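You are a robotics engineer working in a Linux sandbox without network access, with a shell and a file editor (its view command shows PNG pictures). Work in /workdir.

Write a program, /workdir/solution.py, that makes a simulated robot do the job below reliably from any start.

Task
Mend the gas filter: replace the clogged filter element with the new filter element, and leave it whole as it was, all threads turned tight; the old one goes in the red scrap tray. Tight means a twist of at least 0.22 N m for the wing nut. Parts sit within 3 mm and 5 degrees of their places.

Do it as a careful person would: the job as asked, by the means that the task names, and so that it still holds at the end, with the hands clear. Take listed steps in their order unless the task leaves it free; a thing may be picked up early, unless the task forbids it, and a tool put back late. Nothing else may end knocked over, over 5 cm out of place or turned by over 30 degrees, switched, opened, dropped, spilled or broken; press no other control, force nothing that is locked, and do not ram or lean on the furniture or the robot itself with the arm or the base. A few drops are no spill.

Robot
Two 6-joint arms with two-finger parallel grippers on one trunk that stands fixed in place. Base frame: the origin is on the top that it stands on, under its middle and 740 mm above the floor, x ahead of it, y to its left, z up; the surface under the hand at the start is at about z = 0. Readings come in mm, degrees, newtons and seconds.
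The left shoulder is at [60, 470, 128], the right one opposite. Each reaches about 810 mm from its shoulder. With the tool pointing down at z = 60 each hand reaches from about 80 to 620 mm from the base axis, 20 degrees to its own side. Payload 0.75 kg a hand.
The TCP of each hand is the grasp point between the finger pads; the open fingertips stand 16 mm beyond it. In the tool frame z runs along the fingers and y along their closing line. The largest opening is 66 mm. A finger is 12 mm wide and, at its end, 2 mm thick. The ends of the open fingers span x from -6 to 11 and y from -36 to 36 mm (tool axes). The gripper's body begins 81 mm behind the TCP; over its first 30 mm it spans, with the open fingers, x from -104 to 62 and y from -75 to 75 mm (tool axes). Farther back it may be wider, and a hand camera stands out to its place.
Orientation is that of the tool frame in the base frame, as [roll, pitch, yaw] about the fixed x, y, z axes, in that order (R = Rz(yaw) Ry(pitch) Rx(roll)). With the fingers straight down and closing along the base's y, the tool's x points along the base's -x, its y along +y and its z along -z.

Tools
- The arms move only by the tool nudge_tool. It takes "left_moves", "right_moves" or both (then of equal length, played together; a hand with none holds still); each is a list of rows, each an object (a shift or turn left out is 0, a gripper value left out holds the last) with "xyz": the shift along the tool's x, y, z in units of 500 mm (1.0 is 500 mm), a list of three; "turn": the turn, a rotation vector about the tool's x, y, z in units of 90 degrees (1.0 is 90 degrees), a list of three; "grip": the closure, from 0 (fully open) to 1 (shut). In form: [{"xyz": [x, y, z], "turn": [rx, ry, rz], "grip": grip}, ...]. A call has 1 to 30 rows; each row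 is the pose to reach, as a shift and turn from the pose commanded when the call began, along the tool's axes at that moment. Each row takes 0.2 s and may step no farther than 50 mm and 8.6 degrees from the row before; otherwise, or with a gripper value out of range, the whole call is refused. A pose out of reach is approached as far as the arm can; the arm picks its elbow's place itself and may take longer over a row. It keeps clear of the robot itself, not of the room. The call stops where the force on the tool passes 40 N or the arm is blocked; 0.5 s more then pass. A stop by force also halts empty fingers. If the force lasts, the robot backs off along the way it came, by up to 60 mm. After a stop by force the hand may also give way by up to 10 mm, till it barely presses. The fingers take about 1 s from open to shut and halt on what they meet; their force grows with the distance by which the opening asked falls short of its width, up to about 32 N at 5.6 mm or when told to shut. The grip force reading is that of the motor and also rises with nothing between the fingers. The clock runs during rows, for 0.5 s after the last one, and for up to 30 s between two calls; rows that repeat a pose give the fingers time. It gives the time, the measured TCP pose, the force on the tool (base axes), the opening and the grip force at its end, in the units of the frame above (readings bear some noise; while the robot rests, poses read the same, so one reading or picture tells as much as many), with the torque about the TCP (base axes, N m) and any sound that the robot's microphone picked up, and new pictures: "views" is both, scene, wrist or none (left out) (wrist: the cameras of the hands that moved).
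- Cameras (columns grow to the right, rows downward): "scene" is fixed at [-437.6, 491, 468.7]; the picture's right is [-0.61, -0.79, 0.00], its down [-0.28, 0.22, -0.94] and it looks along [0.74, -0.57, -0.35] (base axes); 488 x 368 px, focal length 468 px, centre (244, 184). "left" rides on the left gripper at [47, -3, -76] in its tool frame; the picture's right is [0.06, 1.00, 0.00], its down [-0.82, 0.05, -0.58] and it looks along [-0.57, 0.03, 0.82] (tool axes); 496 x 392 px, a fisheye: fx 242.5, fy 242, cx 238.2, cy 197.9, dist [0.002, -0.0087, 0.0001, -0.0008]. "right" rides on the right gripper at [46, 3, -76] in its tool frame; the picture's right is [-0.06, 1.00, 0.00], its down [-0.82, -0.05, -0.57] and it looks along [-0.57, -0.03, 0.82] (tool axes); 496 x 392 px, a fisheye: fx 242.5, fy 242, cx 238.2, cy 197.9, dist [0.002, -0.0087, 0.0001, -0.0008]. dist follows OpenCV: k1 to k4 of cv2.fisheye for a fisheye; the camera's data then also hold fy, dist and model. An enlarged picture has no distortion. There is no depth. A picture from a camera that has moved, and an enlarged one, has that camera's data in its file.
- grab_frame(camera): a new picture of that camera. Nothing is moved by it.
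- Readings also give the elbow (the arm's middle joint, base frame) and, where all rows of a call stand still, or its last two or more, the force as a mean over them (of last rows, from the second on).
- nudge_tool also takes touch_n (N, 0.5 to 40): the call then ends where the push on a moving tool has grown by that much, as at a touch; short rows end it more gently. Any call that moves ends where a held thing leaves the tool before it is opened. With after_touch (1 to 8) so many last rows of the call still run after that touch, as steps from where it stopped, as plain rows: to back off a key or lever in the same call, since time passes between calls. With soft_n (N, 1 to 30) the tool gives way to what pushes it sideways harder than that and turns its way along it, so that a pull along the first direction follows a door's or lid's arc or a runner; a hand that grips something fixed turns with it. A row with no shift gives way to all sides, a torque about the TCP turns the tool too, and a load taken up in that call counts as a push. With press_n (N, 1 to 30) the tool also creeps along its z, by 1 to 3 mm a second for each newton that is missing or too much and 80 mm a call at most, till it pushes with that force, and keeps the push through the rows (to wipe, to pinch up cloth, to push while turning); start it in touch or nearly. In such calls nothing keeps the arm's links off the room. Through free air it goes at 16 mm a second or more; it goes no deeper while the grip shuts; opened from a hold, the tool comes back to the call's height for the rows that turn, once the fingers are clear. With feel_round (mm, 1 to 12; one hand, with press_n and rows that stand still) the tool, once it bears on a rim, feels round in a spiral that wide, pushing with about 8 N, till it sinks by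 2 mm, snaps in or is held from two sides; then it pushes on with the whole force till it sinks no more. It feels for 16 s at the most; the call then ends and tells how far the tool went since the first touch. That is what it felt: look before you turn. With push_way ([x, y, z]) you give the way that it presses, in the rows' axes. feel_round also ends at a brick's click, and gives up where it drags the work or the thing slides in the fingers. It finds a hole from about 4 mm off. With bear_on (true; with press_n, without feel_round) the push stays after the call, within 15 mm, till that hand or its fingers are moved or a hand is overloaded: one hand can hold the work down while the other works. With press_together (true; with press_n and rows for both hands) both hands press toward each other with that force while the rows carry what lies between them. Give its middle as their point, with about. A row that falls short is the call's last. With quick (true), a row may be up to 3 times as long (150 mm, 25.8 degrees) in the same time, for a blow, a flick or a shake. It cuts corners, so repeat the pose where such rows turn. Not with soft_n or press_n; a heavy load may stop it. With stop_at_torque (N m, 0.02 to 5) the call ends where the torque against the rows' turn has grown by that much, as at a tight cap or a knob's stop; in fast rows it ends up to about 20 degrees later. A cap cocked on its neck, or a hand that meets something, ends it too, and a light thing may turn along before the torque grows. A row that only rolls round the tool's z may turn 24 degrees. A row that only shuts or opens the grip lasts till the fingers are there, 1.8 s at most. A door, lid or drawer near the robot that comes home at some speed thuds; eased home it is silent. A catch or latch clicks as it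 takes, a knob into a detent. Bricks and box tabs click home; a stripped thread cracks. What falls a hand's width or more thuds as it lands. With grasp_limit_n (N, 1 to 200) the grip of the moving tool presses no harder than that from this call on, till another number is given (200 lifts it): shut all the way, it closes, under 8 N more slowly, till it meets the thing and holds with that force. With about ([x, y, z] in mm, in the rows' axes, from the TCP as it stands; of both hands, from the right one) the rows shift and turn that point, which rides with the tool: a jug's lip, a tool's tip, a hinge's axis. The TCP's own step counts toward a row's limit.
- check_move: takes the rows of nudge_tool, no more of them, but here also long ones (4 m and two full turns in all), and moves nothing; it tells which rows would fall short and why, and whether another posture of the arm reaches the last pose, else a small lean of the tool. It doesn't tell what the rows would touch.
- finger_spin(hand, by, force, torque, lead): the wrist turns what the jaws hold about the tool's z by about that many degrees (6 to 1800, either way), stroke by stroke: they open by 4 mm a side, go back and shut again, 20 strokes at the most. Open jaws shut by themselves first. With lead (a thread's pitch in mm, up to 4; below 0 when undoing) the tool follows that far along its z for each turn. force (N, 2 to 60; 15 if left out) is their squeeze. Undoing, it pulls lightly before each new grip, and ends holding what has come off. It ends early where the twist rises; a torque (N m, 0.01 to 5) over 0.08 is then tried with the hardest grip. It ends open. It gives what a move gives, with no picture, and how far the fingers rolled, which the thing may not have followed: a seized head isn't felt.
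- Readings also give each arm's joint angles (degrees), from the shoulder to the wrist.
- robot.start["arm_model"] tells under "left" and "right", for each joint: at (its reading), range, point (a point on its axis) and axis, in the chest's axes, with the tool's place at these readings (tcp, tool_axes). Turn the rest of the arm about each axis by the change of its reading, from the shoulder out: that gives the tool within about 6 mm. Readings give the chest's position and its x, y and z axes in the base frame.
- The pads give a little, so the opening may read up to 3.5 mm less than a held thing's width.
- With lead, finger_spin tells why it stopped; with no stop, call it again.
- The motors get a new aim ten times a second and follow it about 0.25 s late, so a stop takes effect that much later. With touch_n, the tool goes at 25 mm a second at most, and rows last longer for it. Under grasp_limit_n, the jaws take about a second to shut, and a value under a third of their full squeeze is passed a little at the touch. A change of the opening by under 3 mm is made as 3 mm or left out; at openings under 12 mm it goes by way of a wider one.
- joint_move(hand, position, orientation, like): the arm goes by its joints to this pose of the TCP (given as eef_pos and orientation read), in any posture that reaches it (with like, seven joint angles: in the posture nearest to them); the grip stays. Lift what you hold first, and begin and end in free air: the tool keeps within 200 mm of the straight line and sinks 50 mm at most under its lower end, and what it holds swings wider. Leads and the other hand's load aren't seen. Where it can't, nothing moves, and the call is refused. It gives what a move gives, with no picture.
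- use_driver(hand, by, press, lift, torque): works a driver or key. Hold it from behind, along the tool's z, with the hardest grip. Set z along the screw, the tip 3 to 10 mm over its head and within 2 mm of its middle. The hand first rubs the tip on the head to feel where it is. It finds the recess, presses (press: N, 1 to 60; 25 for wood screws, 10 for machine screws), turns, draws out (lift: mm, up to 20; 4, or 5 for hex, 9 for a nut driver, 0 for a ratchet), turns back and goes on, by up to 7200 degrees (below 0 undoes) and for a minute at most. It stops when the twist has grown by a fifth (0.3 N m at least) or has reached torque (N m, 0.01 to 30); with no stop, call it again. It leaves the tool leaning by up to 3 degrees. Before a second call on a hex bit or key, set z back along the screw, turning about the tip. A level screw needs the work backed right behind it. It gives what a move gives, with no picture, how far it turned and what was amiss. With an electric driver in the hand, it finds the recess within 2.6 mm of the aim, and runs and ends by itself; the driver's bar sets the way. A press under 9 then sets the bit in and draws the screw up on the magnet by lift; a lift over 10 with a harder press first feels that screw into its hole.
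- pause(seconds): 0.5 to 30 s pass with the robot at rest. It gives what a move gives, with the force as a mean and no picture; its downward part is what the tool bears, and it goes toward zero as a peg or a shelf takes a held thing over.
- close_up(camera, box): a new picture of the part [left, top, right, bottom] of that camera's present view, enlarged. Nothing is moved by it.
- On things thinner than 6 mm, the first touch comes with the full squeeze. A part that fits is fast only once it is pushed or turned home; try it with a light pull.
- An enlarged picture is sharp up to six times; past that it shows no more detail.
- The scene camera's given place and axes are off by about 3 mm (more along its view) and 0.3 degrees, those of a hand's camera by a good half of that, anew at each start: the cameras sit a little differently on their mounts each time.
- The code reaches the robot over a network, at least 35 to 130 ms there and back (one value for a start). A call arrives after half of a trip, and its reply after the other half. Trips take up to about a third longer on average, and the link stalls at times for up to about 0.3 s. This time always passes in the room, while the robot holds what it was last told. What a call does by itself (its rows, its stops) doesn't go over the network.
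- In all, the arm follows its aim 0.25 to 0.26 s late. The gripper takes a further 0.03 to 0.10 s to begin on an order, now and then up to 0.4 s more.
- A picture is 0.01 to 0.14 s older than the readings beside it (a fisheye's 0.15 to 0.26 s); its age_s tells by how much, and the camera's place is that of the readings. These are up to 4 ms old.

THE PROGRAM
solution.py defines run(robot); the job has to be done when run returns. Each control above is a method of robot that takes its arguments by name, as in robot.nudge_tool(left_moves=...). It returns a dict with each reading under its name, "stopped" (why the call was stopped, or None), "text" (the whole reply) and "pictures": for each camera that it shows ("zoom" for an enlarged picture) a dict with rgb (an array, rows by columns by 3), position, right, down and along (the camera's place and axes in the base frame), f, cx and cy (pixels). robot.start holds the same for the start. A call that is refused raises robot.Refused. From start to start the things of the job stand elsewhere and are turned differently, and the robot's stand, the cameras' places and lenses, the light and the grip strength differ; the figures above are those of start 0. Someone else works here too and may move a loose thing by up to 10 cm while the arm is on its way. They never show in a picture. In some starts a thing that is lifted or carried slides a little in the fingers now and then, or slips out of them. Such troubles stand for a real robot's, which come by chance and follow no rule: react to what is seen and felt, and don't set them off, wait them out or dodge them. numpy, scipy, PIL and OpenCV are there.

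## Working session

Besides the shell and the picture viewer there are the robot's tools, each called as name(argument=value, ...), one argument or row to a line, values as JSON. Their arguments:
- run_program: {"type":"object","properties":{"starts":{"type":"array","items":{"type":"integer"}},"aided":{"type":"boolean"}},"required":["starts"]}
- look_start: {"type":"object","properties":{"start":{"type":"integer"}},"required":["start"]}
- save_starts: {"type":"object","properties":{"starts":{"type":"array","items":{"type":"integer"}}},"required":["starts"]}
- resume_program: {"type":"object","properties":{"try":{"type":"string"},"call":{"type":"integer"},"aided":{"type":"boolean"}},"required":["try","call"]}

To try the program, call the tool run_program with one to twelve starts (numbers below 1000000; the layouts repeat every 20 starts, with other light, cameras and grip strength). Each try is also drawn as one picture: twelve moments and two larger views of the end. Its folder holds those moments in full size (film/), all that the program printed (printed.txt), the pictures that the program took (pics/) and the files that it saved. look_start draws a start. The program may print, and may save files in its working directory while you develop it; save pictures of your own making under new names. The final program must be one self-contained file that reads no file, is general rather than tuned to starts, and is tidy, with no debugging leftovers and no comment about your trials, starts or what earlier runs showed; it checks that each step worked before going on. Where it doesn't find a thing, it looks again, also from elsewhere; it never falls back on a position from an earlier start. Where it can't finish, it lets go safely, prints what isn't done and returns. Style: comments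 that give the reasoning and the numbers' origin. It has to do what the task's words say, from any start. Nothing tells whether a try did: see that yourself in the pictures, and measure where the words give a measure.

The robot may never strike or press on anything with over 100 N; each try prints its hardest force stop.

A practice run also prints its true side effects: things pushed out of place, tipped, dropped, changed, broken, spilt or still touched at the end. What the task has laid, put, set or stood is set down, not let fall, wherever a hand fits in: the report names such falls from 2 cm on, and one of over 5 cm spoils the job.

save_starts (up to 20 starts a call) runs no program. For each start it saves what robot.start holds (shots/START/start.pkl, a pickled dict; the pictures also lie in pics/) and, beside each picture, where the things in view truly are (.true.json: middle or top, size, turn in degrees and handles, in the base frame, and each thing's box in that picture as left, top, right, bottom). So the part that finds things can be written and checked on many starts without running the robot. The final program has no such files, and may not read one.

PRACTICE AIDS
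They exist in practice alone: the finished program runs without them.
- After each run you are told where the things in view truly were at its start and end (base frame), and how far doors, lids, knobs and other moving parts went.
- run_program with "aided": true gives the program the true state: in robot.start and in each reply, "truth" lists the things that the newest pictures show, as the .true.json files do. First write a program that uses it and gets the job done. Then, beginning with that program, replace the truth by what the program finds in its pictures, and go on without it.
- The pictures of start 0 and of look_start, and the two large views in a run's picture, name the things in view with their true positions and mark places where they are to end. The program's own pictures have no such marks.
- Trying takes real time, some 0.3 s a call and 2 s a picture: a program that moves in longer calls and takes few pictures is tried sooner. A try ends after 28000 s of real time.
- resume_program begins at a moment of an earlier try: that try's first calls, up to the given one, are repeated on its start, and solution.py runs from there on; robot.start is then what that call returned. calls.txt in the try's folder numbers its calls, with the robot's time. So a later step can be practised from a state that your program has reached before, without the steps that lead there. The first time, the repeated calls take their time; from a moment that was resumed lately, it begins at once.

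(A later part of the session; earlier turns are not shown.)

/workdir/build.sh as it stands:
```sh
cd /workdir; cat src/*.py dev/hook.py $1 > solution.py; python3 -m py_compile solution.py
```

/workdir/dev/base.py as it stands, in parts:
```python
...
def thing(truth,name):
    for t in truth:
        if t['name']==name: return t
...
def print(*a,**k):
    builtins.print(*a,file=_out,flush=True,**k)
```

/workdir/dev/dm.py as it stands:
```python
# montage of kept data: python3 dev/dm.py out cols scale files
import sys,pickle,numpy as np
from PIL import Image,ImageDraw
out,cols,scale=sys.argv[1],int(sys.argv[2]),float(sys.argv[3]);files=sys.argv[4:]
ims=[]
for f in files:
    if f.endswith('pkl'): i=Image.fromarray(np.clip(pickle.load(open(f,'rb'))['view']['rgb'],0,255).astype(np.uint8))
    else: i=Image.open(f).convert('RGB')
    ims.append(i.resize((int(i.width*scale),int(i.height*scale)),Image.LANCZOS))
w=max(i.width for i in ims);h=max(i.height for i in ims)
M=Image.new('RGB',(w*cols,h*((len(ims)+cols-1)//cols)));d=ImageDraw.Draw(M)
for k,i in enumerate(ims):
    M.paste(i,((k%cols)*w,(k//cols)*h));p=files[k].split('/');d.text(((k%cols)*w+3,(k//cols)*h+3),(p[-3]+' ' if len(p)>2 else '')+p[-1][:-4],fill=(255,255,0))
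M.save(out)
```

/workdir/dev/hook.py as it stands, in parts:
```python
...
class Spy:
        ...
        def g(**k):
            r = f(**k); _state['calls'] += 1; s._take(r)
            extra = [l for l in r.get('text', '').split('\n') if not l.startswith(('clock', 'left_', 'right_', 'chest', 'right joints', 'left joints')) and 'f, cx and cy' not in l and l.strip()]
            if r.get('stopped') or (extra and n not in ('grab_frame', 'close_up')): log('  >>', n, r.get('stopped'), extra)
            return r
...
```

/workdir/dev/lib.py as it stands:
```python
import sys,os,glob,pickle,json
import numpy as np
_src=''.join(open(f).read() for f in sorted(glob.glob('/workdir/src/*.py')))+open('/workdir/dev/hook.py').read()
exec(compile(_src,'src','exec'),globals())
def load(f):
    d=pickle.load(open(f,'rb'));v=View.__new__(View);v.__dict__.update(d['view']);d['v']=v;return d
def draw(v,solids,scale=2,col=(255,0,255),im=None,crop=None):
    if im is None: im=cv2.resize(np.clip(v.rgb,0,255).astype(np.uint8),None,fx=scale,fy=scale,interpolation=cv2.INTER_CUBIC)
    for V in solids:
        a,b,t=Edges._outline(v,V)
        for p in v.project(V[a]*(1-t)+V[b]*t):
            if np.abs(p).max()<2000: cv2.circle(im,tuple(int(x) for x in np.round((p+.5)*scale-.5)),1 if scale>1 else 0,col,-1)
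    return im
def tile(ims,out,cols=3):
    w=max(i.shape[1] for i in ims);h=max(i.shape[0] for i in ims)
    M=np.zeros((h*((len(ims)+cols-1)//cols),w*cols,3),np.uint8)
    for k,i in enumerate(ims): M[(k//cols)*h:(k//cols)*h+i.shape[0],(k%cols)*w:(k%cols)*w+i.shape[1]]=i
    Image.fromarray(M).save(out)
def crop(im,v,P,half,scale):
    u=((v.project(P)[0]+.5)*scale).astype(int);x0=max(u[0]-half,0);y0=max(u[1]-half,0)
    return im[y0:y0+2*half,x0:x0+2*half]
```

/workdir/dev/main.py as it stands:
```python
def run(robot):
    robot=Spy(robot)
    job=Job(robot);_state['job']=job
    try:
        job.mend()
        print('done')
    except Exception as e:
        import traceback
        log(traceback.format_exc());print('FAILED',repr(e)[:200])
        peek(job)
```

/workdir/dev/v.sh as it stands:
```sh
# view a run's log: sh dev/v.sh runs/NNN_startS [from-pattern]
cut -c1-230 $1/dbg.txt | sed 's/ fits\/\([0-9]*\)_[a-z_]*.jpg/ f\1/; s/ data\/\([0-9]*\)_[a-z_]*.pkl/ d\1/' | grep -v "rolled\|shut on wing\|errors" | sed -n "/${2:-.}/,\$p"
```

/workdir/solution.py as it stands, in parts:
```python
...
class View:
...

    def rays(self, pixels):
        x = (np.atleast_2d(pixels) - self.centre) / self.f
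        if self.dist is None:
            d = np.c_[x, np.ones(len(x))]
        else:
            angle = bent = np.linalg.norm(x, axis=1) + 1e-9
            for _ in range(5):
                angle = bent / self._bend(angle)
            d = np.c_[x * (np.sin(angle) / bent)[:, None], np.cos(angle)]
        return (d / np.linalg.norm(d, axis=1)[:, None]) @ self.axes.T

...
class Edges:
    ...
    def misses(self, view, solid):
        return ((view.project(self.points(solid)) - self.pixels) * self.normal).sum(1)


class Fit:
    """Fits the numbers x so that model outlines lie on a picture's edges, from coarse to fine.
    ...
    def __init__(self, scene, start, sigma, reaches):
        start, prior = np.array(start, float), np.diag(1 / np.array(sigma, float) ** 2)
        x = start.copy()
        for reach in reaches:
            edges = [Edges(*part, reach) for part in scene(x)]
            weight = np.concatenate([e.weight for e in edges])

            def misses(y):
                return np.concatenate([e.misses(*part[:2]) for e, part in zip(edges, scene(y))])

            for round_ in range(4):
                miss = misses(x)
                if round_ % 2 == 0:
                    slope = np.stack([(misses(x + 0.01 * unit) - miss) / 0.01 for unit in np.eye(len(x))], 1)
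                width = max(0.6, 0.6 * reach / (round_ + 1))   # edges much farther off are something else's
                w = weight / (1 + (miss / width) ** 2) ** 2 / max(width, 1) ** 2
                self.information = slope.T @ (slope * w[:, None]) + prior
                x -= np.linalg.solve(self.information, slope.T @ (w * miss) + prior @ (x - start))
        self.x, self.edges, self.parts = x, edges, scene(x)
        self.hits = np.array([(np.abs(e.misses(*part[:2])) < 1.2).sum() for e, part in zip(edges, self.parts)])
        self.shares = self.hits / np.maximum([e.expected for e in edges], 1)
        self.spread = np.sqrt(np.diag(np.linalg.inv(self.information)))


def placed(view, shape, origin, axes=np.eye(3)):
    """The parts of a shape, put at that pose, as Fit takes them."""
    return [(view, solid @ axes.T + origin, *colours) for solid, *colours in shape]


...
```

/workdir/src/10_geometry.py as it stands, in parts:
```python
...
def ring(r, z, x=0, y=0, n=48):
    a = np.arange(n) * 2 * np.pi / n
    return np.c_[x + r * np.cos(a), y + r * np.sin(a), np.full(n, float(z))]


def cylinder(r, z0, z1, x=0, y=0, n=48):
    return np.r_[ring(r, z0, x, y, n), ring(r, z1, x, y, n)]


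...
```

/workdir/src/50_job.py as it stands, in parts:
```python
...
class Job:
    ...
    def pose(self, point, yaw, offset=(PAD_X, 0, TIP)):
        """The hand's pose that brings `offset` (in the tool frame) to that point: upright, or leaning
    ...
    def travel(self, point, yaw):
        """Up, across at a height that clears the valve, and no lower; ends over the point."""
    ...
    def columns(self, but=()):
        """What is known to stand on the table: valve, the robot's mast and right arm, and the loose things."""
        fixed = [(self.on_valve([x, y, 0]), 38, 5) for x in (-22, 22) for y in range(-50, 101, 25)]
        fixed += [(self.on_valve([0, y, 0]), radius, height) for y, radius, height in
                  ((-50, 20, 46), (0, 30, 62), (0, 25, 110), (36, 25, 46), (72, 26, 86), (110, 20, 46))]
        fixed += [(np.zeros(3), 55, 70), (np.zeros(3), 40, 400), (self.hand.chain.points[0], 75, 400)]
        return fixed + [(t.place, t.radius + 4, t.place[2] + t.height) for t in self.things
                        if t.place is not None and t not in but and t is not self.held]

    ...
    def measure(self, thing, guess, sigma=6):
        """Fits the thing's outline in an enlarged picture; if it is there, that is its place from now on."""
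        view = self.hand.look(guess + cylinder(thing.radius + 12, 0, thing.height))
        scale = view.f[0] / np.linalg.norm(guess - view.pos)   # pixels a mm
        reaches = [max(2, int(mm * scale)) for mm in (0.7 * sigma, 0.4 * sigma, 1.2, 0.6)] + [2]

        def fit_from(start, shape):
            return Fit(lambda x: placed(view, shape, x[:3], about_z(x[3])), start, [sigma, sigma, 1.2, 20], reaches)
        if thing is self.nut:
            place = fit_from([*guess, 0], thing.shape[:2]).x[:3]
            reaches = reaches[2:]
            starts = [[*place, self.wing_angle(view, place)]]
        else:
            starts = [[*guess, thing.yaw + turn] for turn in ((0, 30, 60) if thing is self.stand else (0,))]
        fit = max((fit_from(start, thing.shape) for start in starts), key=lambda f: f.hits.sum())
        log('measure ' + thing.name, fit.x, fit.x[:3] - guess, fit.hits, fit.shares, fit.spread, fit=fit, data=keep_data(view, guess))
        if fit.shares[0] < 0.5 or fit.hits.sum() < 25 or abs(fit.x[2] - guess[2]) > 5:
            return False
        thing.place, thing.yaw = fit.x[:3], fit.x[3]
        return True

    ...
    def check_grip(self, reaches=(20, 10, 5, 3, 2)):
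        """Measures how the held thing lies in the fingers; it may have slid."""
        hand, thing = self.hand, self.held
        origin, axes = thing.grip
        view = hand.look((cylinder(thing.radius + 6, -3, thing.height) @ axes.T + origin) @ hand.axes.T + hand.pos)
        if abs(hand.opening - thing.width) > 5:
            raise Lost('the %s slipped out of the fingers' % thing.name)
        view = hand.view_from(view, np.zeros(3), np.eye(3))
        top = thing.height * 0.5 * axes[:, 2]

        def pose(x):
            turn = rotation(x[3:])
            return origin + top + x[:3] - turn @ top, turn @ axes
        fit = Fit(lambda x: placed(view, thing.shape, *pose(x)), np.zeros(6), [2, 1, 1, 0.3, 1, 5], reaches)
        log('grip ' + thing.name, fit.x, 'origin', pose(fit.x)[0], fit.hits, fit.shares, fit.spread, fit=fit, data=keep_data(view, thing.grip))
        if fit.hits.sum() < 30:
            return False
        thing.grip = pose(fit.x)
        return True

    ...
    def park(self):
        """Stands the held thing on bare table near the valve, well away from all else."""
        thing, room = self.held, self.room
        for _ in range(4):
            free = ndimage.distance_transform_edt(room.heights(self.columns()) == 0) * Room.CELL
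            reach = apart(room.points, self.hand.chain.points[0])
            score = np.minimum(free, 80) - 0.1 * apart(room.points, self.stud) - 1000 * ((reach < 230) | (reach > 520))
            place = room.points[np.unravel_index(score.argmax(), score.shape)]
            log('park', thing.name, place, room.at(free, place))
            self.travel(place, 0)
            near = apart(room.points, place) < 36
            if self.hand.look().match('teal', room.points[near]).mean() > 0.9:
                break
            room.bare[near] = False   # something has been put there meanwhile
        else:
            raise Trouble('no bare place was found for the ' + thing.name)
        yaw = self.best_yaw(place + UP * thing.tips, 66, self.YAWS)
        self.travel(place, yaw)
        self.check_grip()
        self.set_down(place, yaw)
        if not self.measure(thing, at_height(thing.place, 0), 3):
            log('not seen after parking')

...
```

```bash
cd /workdir; sh dev/v.sh runs/014_start0 survey | head -120
```

```text
[32] survey 0  d009
[32]   spot new element [361.71 -17.46   0.  ] 0.48 
[34] measure new element [365.39 -18.19  -1.28   0.78] [ 3.67 -0.73 -1.28] [104  64  97] [1.   1.   0.62] [0.24 0.03 0.31 2.09] f010 d011
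[34]   spot washer stand [368.86 -20.57   0.  ] 0.52 
[36] measure washer stand [373.15 -19.2    0.15  18.52] [4.3  1.38 0.15] [9] [0.05] [2.07 5.72 1.18 4.22] f012 d013
[36]   tray (152.95693969726562, 148.56710815429688) (110.8808364868164, 146.89859008789062) 
[40] survey 1  d014
[40]   spot washer stand [ 336.29 -292.      0.  ] 0.79 
[40]   spot washer stand [363.43  -9.71   0.  ] 0.46 
[42] measure washer stand [ 335.23 -293.37   -2.05    1.52] [-1.05 -1.37 -2.05] [163] [0.99] [0.09 0.17 0.36 0.12] f015 d016
[45] survey 2  d017
[49] survey 3  d018
[52] sight [-0.2   0.23 -0.12  0.06 -0.05 -0.  ] [225  24   4  18  25  17  17  11   0] [0.16 0.23 0.11 0.08 0.06 0.03] f019
[54]   wings 91.5 37.33 16.43 
[54] nut 91.5  d020
[57] sight [ 0.06  0.1   0.26  0.05 -0.06 -0.01] [290  42  34  92  54  12   0   5  24] [0.08 0.11 0.09 0.05 0.03 0.03] f021
[68] nut 0  d022
[97] nut 4  d023
[125] nut 8  d024
[137]   pulled 0.1 pos [268.16 -52.87 125.83] rot [  0.18   0.07 113.55] F [ 3.3  3.9 -3.6] T [-0.04  0.09 -0.04] w 13.0 32.6 q6 -50.64 t 176.6 
[145]   pulled 12.2 pos [264.95 -56.08 138.21] rot [  0.5    0.92 173.76] F [ 1.2  2.4 -4.3] T [ 0.2  -0.09  0.01] w 13.0 32.4 q6 -110.61 t 188.3 
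[148] park wing nut [130. -55.   0.] 80.0 
[152] best_yaw 70 [ -47.5  -60.5  -60.5  -50.5  -50.5   10.     5.     5.  -350.5 -350.5 -350.5 -350.5] 
[155] grip wing nut [-0.16 -0.03 -0.06  0.05  0.27  1.72] origin [ 3.92 -0.04 16.85] [34 32 17 27] [0.41 0.86 0.61 0.71] [0.14 0.03 0.24 0.2  0.24 0.14] f025 d026
[157]   set down, foot [130.17 -53.86  -0.3 ] pos [131.5  -50.24  16.56] rot [ 0.27 -0.08 70.01] F [-1.2 -3.9 14. ] T [-0.35 -0.07  0.06] w 13.0 32.2 q6 10.03 t 206.4 
[162]   wings 46.5 38.76 16.73 
[162] measure wing nut [129.91 -53.62  -0.4   45.88] [-0.27  0.25 -0.4 ] [49 30 20 15] [0.72 1.   0.67 0.62] [0.06 0.12 0.32 0.22] f027 d028
[162] ===== washer onto_stand 
[166] sight [ 0.15  0.2  -0.11  0.04  0.    0.1 ] [230  24   6  19  26  18  17  11   0] [0.16 0.23 0.11 0.08 0.06 0.03] f029
[171]   shut on washer pos [271.94 -55.84 114.22] rot [ 0.03 -0.03  1.55] F [-2.7 -5.7  0.5] T [ 0.25 -0.01 -0.02] w 21.1 18.9 q6 60.91 t 223.6 
[174] grip washer [-0.02 -0.08 -0.36 -0.13  0.37  0.58] origin [ 2.93 -0.07 13.85] [149] [0.78] [0.07 0.02 0.15 0.22 0.35 1.21] f030 d031
[180] measure washer stand [ 335.6  -291.75   -0.52    1.31] [0.37 1.62 1.53] [191] [0.98] [0.04 0.03 0.17 0.08] f032 d033
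[180] best_yaw 0 [-29.52 -29.52 -59.52 -59.52 -59.52 -59.52 -61.88 -59.52 -61.88 -59.52 -59.52 -29.52] 
[184] grip washer [-0.01 -0.02  0.08  0.09  0.32  0.41] origin [ 2.92 -0.09 13.94] [148] [0.8] [0.07 0.02 0.15 0.22 0.35 1.22] f034 d035
[186] measure washer stand [ 335.88 -291.75    0.17    1.24] [0.28 0.01 0.68] [149] [0.87] [0.04 0.03 0.14 0.09] f036 d037
[188]   over pin [0.07 0.36 2.25] 
[189]   lower 0 [-0.07 -0.73 -0.91] F [ 0.  -0.1  3. ] w 20.5 
[190]   lower 1 [-0.11 -0.35 -3.88] F [-0.3 -0.6  3.8] w 20.5 
[191]   on [ 1.01  0.11 -0.81] F [-0.3  0.1  9.5] w 20.7 
[195] measure washer [ 336.98 -291.35   20.83   -3.21] [ 1.1   0.4  -0.34] [141] [1.] [0.05 0.02 0.12 1.8 ] f038 d039
[197]       truth new filter element [367.0, -25.0, 16.0] yaw 37.0 tilt 0 [0.0, 32.0] 
[197]       truth filter bowl [270.0, -60.0, 77.0] yaw -90.0 tilt 0 [54.0, 100.0] 
[197]       truth red fibre washer [331.0, -299.0, 23.0] yaw -80.0 tilt 0 [21.0, 24.0] 
[197]       truth wing nut [130.0, -54.0, 10.0] yaw -135.0 tilt 0 [0.0, 19.0] 
[197]       truth scrap None yaw -82.0 tilt None None 
[197]       truth red scrap tray [159.0, 147.0, 15.0] yaw -82.0 tilt 0 [0.0, 30.0] 
[197]       truth washer stand [330.0, -300.0, 13.0] yaw -90.0 tilt 0 [0.0, 25.0] 
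[197]       truth leaflet [546.0, 30.0, 133.0] yaw -78.0 tilt 0 [0.0, 265.0] 
[197]       truth length of timber [660.0, -520.0, 19.0] yaw -94.0 tilt 0 [0.0, 38.0] 
[197] ===== bowl park 
[201] sight [-0.03 -0.15  0.01 -0.02  0.05 -0.02] [234  26   4  17  26  18  17  10   0] [0.16 0.23 0.11 0.08 0.06 0.03] f040
[209]   shut on bowl pos [271.06 -54.    88.97] rot [0.01 0.27 1.22] F [0.6 2.7 2.2] T [-0.11  0.2  -0.05] w 47.1 24.8 q6 61.24 t 261.2 
[216] grip bowl [-0.21  0.02 -0.19 -0.07 -0.61 -1.53] origin [ 1.48  0.05 34.79] [88 19] [0.41 0.59] [0.15 0.04 0.15 0.16 0.19 1.59] f041 d042
[216] park bowl [ 405. -135.    0.] 80.78 
[220] park bowl [ 145. -160.    0.] 80.62 
[223] park bowl [ 240. -220.    0.] 80.0 
[226] park bowl [ 445. -240.    0.] 82.76 
[229] Traceback (most recent call last):
  File "solution.py", line 1255, in run
    job.mend()
    ~~~~~~~~^^
  File "solution.py", line 1190, in mend
    deliver()
    ~~~~~~~^^
  File "solution.py", line 1005, in park
    raise Trouble('no bare place was found for the ' + thing.name)
<run_path>.Trouble: no bare place was found for the bowl
 
[231]       truth filter bowl [439.0, -254.0, 146.0] yaw -91.0 tilt 0 [123.0, 169.0] 
[231]       truth clogged filter element [270.0, -60.0, 70.0] yaw -90.0 tilt 0 [54.0, 86.0] 
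```

```bash
cd /workdir; python3 - <<'E'
p='src/50_job.py';s=open(p).read()
s=s.replace('''        return fixed + [(t.place, t.radius + 4, t.place[2] + t.height) for t in self.things
                        if t.place is not None and t not in but and t is not self.held]''','''        return fixed + [(t.place, t.radius + 4, 0.1 if t in but else t.place[2] + t.height) for t in self.things
                        if t.place is not None and t is not self.held]''')
s=s.replace('''            self.travel(place, 0)
            near = apart''','''            self.travel(place + [45, 0, 0], 0)   # beyond it, so that the held thing does not hide it
            near = apart''')
open(p,'w').write(s)
E
sh build.sh dev/main.py
```

```text
(no output)
```

run_program(
  starts=[0],
  aided=true,
)

```text
start 0: the program ran to its end; ended at 386 s after 336 calls; force stops 0; side effects: none; picture: runs/015_start0/film.png
truly, at the start (base frame, mm): new filter element middle [367.0, -25.0, 16.0], turned 37.0 degrees; filter bowl middle [270.0, -60.0, 77.0], turned -90.0 degrees; red fibre washer middle [270.0, -60.0, 101.0], turned -90.0 degrees; wing nut middle [270.0, -60.0, 112.0], turned -90.0 degrees; scrap top [159.0, 147.0, 4.0], turned -82.0 degrees; red scrap tray middle [159.0, 147.0, 15.0], turned -82.0 degrees; washer stand middle [330.0, -300.0, 13.0], turned -90.0 degrees; leaflet middle [546.0, 30.0, 133.0], turned -78.0 degrees
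truly, at the end (base frame, mm): new filter element middle [367.0, -25.0, 16.0], turned 37.0 degrees; filter bowl middle [400.0, -127.0, 23.0], turned -164.0 degrees; red fibre washer middle [330.0, -300.0, 23.0], turned -92.0 degrees; wing nut middle [131.0, -54.0, 10.0], turned -136.0 degrees; clogged filter element middle [161.0, 148.0, 20.0], turned -103.0 degrees; scrap top [159.0, 147.0, 4.0], turned -82.0 degrees; leaflet middle [546.0, 30.0, 133.0], turned -78.0 degrees; red scrap tray middle [159.0, 147.0, 15.0], turned -82.0 degrees; washer stand middle [331.0, -300.0, 13.0], turned -90.0 degrees
FAILED Trouble('the new element could not be picked up')
```

```bash
cd /workdir; sh dev/v.sh runs/015_start0 "bowl park" | head -170
```

```text
[202] ===== bowl park 
[207] sight [-0.05  0.02 -0.09 -0.07 -0.06  0.03] [233  24   3  19  26  18  17  11   0] [0.16 0.23 0.11 0.08 0.06 0.03] f040
[212]   shut on bowl pos [272.78 -56.21  91.31] rot [-0.06 -0.03  1.63] F [1.8 2.8 0.7] T [-0.1   0.21  0.02] w 47.1 24.7 q6 60.9 t 264.1 
[219] grip bowl [ 0.6  -0.89  0.37 -0.01  0.03  0.35] origin [ 4.98 -0.88 37.68] [9 0] [0.04 0.  ] [0.32 0.14 0.39 0.3  0.98 4.34] f041 d042
[219] park bowl [ 405. -115.    0.] 80.0 
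[223] best_yaw -70 [  5.     5.   -54.8  -60.05  10.     5.    20.    20.    10.    10.    10.    10.  ] 
[226] grip bowl [ 0.88  0.07  0.07  0.   -0.08  0.34] origin [ 5.21  0.07 37.37] [7 0] [0.03 0.  ] [0.32 0.16 0.99 0.3  0.99 4.4 ] f043 d044
[233]   set down, foot [ 403.8  -116.69    5.79] pos [ 405.39 -120.78   43.1 ] rot [ -0.08   0.09 -69.71] F [10.7  6.6  6. ] T [ 0.32 -0.36 -0.02] w 47.3 25.8 q6 114.38 t 288.1 
[238] measure bowl [ 400.61 -119.04    0.49  -72.24] [-3.19 -2.35  0.49] [152  21] [0.83 0.78] [0.04 0.05 0.1  1.32] f045 d046
[240]       truth filter bowl [400.0, -127.0, 23.0] yaw -164.0 tilt 0 [0.0, 46.0] 
[240]       truth clogged filter element [270.0, -60.0, 70.0] yaw -90.0 tilt 0 [54.0, 86.0] 
[240] ===== clogged element scrap 
[246] sight [-0.25 -0.03 -0.28  0.04 -0.04  0.05] [245  24  41  25  26  17  17  10   0] [0.15 0.2  0.1  0.07 0.06 0.03] f047
[251]   shut on clogged element pos [271.57 -56.66  83.78] rot [-0.16  0.06  1.82] F [-0.9 -0.4  0.3] T [-0.15 -0.02  0.02] w 33.2 15.5 q6 60.79 t 306.7 
[258] grip clogged element [-0.39 -0.   -0.93 -0.07 -0.4   0.43] origin [ 2.59  0.02 28.86] [40 16 70] [0.21 0.14 0.29] [0.11 0.03 0.12 0.18 0.18 1.66] f048 d049
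[262]   tray (153.59133911132812, 148.527099609375) (113.81205749511719, 142.17713928222656) 
[262] best_yaw 0 [20. 20. 15. 20. 20. 20. 20. 20. 20. 20. 20. 20.] 
[264] scrap [153.59 148.53   4.  ] 10.0 
[268]   set down, foot [154.87 151.54   6.1 ] pos [156.54 146.21  34.52] rot [10.59 -1.83 -0.06] F [1.4 8.2 8.8] T [-0.34  0.17  0.04] w 33.0 14.6 q6 80.74 t 327.5 
[273] in tray  d050
[275]       truth clogged filter element [161.0, 148.0, 20.0] yaw -103.0 tilt 0 [4.0, 36.0] 
[275] ===== new element onto_stud 
[283] measure new element [364.75 -17.29   2.1   -0.91] [-0.11  1.64  3.27] [ 75  70 170] [0.52 0.79 0.99] [0.04 0.02 0.16 1.24] f051 d052
[283] best_yaw 20 [-32.9  10.    5.    5.    5.    5.    5.    5.    5.    5.    5.    5. ] 
[291] measure new element [364.92 -18.07   1.82   0.12] [ 0.18 -0.78 -0.28] [ 68  58 184] [0.45 0.62 0.98] [0.03 0.02 0.08 1.27] f053 d054
[298] measure new element [364.83 -17.32   2.32  -4.19] [ 0.08 -0.03  0.23] [ 71  70 167] [0.5  0.8  0.99] [0.04 0.02 0.16 1.28] f055 d056
[298] best_yaw 20 [-32.68  10.     5.     5.     5.     5.     5.     5.     5.     5.     5.     5.  ] 
[303] measure new element [364.89 -18.08   1.78  -7.04] [ 0.07 -0.76 -0.55] [ 66  57 181] [0.43 0.61 0.97] [0.03 0.02 0.09 1.27] f057 d058
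[312] measure new element [364.89 -17.48   2.22  -4.22] [ 0.06 -0.16 -0.1 ] [ 76  69 167] [0.54 0.79 0.99] [0.04 0.02 0.16 1.28] f059 d060
[312] best_yaw 20 [-32.78  10.     5.     5.     5.     5.     5.     5.     5.     5.     5.     5.  ] 
[318] measure new element [364.79 -18.11   1.84  -6.9 ] [-0.1  -0.63 -0.38] [ 68  56 182] [0.45 0.6  0.97] [0.03 0.02 0.08 1.25] f061 d062
[325] measure new element [364.66 -17.32   2.29  -3.29] [-0.23  0.16  0.07] [ 73  75 168] [0.51 0.85 1.  ] [0.04 0.02 0.16 1.29] f063 d064
[325] best_yaw 20 [-32.71  10.     5.     5.     5.     5.     5.     5.     5.     5.     5.     5.  ] 
[334] measure new element [364.73 -18.1    1.7   -5.42] [ 0.07 -0.78 -0.59] [ 68  56 183] [0.45 0.6  0.98] [0.03 0.02 0.08 1.23] f065 d066
[334] Traceback (most recent call last):
  File "solution.py", line 1255, in run
    job.mend()
    ~~~~~~~~^^
  File "solution.py", line 1189, in mend
    self.take(thing)
    ~~~~~~~~~^^^^^^^
  File "solution.py", line 975, in take
    raise Trouble('the %s could not be picked up' % thing.name)
<run_path>.Trouble: the new element could not be picked up
 
```

```bash
cd /workdir; R=runs/015_start0; python3 dev/dm.py /tmp/m.png 4 1 $R/fits/041* $R/fits/043* $R/fits/045* $R/fits/048* $R/data/049* $R/data/050* $R/fits/051* $R/fits/053*; R=runs/014_start0;  python3 dev/dm.py /tmp/m2.png 4 1 $R/fits/041* $R/fits/025* $R/fits/027* $R/fits/030* $R/fits/036* $R/fits/038* $R/data/020* $R/data/024*
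```

```text
(no output)
```

View /tmp/m.png

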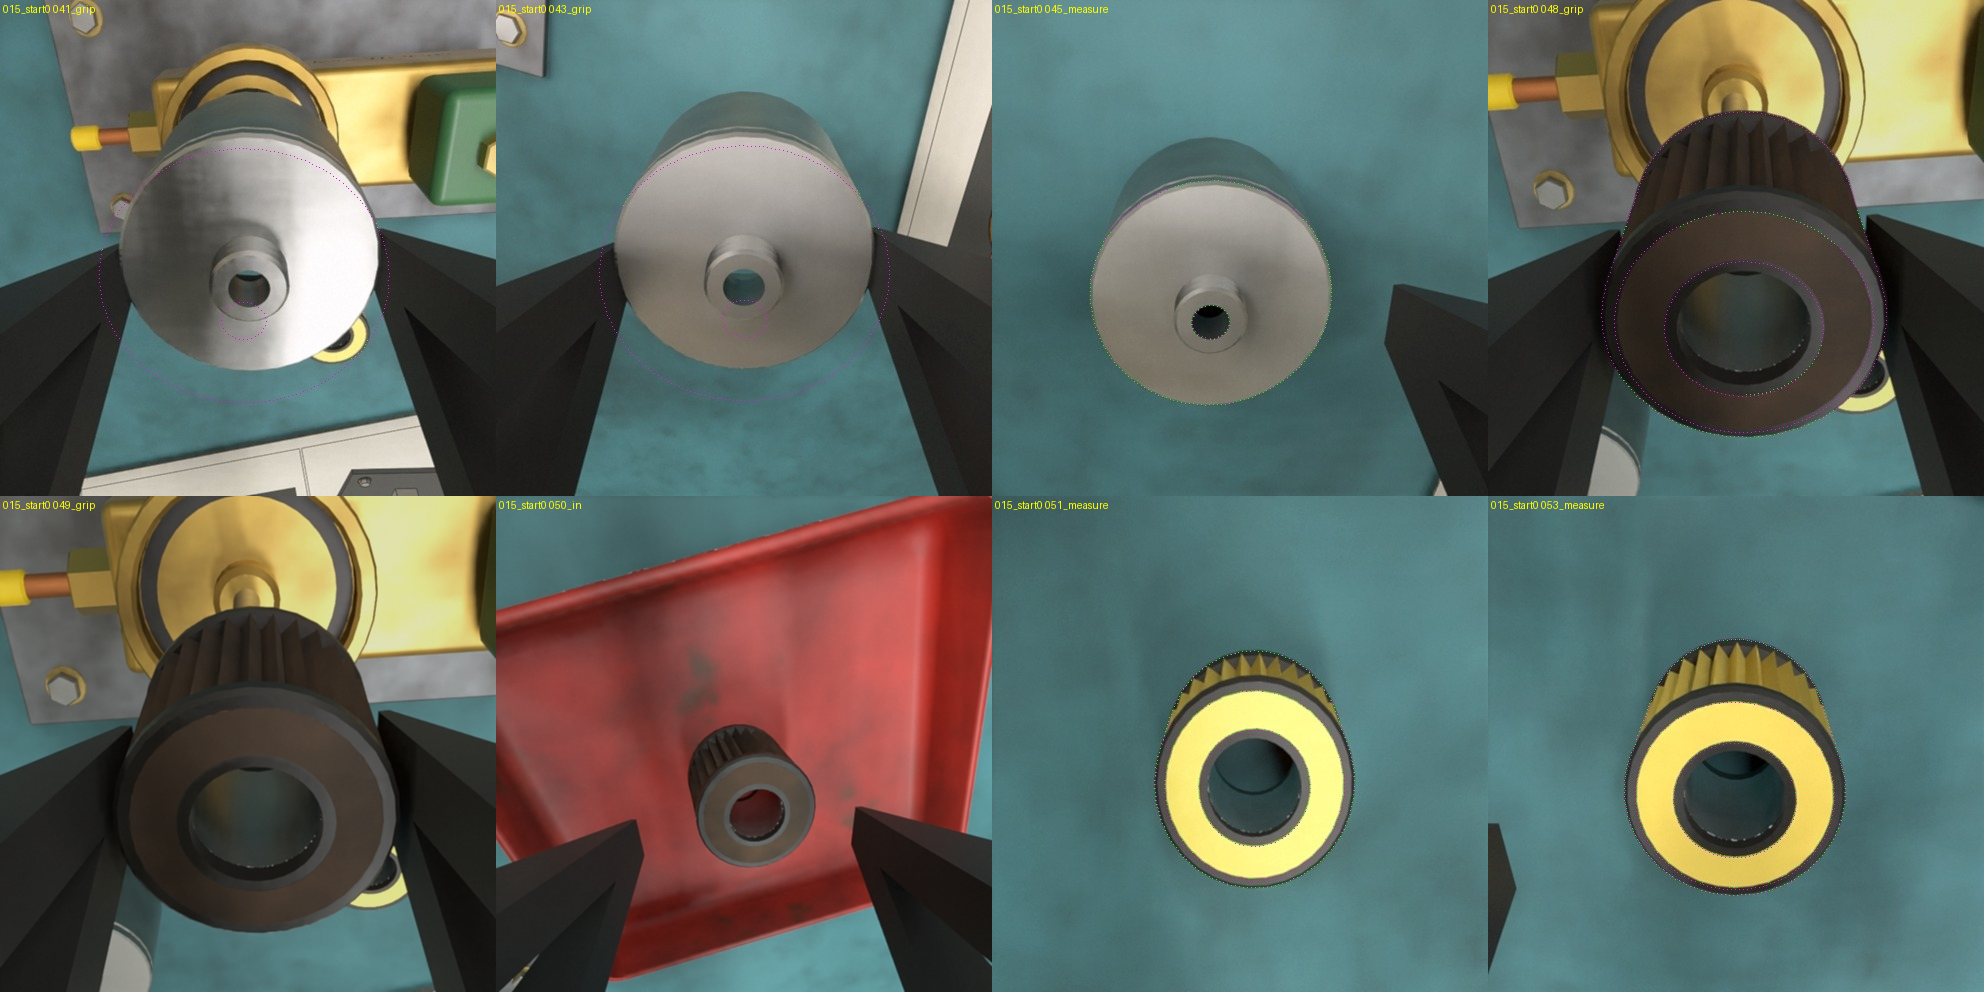

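View /tmp/m2.png

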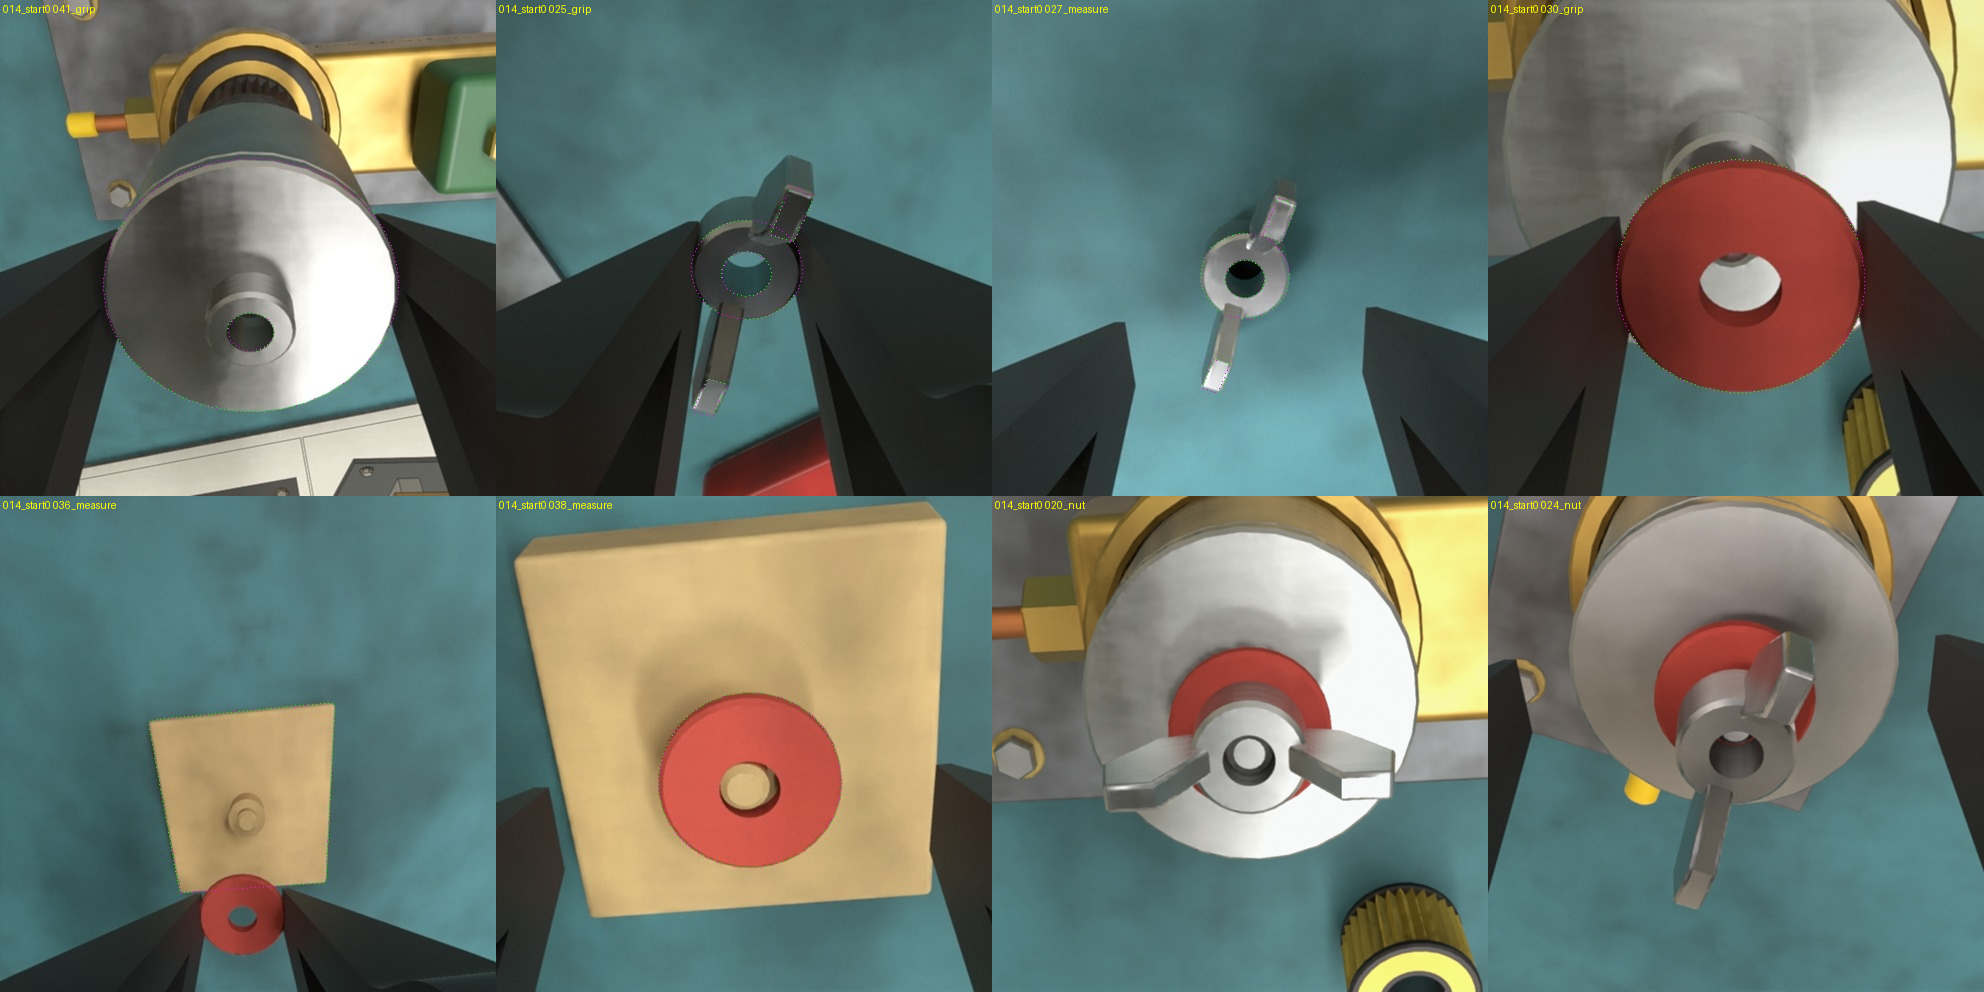

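```bash
cd /workdir; python3 - <<'E'
p='src/20_vision.py';s=open(p).read()
s=s.replace('''        self.hits = np.array([(np.abs(e.misses(*part[:2])) < 1.2).sum() for e, part in zip(edges, self.parts)])
''','''        # An edge is hit within 1.2 pixels or, from close by, within the 0.3 mm that the shapes are good to.
        self.hits = np.array([(np.abs(e.misses(view, solid)) < max(1.2, 0.3 * view.scale(solid[0]))).sum()
                              for e, (view, solid, *_) in zip(edges, self.parts)])
''')
s=s.replace('''    def rays(self, pixels):''','''    def scale(self, point):
        """Pixels a mm at that point."""
        return self.f[0] / np.linalg.norm(point - self.pos)

    def rays(self, pixels):''')
open(p,'w').write(s)
p='src/50_job.py';s=open(p).read()
s=s.replace('''        scale = view.f[0] / np.linalg.norm(guess - view.pos)   # pixels a mm
        reaches = [max(2, int(mm * scale)) for''','''        reaches = [max(2, int(mm * view.scale(guess))) for''')
s=s.replace('''        fit = Fit(lambda x: placed(view, thing.shape, *pose(x)), np.zeros(6), [2, 1, 1, 0.3, 1, 5], reaches)
''','''        fit = max((Fit(lambda x: placed(view, thing.shape, *pose(x)), [dx, 0, dz, 0, 0, 0], [3, 1, 3, 0.3, 2, 5], reaches)
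                   for dz in (0, 3, 6, 9) for dx in (0, -3, 3)), key=lambda f: f.hits.sum())
''')
open(p,'w').write(s)
E
cat > /tmp/t.py <<'E'
exec(open('/workdir/dev/lib.py').read())
# size of the new element's rings from near views, with z fixed by hand
for f in ['015_start0/data/052_measure.pkl','015_start0/data/054_measure.pkl']:
    d=load('runs/'+f);v=d['v'];g=d['extra']
    def sc(x): return placed(v,[(ring(x[3],32),'yellow','-yellow','yellow'),(ring(x[4],32),'-yellow','yellow','-yellow'),(cylinder(x[5],0,x[6]),'-teal','teal','-teal')],x[:3])
    for z,sz in ((0,.01),(0,3)):
        F=Fit(sc,[*g[:2],z,15.15,9.3,16.8,31],[3,3,sz,1,1,1,1],(20,10,5,3,2));print(F.x,F.shares,F.spread)
E
python3 /tmp/t.py; sh build.sh dev/main.py
```

```text
[365.06 -17.32  -0.    15.12   9.45  16.97  31.67] [1.   1.   0.99] [0.02 0.01 0.01 0.01 0.02 0.03 0.15]
[365.94 -17.34  -3.76  15.42   9.63  17.31  31.63] [1.   1.   0.99] [0.45 0.02 1.93 0.15 0.1  0.18 0.16]
[365.45 -17.94  -0.    15.19   9.49  17.04  31.52] [1.   1.   0.97] [0.02 0.01 0.01 0.01 0.02 0.02 0.08]
[366.58 -17.63  -2.74  15.59   9.73  17.52  31.44] [1.   1.   0.98] [0.31 0.09 0.76 0.11 0.07 0.14 0.09]
```

run_program(
  starts=[0],
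  aided=true,
)

```text
start 0: the program ran to its end; ended at 714 s after 637 calls; force stops 1, the hardest at 40 N; side effects: none; picture: runs/016_start0/film.png
truly, at the start (base frame, mm): new filter element middle [367.0, -25.0, 16.0], turned 37.0 degrees; filter bowl middle [270.0, -60.0, 77.0], turned -90.0 degrees; red fibre washer middle [270.0, -60.0, 101.0], turned -90.0 degrees; wing nut middle [270.0, -60.0, 112.0], turned -90.0 degrees; scrap top [159.0, 147.0, 4.0], turned -82.0 degrees; red scrap tray middle [159.0, 147.0, 15.0], turned -82.0 degrees; washer stand middle [330.0, -300.0, 13.0], turned -90.0 degrees; leaflet middle [546.0, 30.0, 133.0], turned -78.0 degrees
truly, at the end (base frame, mm): new filter element middle [270.0, -60.0, 70.0], turned 108.0 degrees; filter bowl middle [270.0, -60.0, 77.0], turned -90.0 degrees; red fibre washer middle [270.0, -60.0, 101.0], turned -91.0 degrees; wing nut middle [270.0, -60.0, 112.0], turned 9.0 degrees; clogged filter element middle [160.0, 149.0, 20.0], turned -101.0 degrees; scrap top [159.0, 147.0, 4.0], turned -82.0 degrees; washer stand middle [329.0, -300.0, 13.0], turned -90.0 degrees; leaflet middle [546.0, 30.0, 133.0], turned -78.0 degrees; red scrap tray middle [159.0, 147.0, 15.0], turned -82.0 degrees
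done
```

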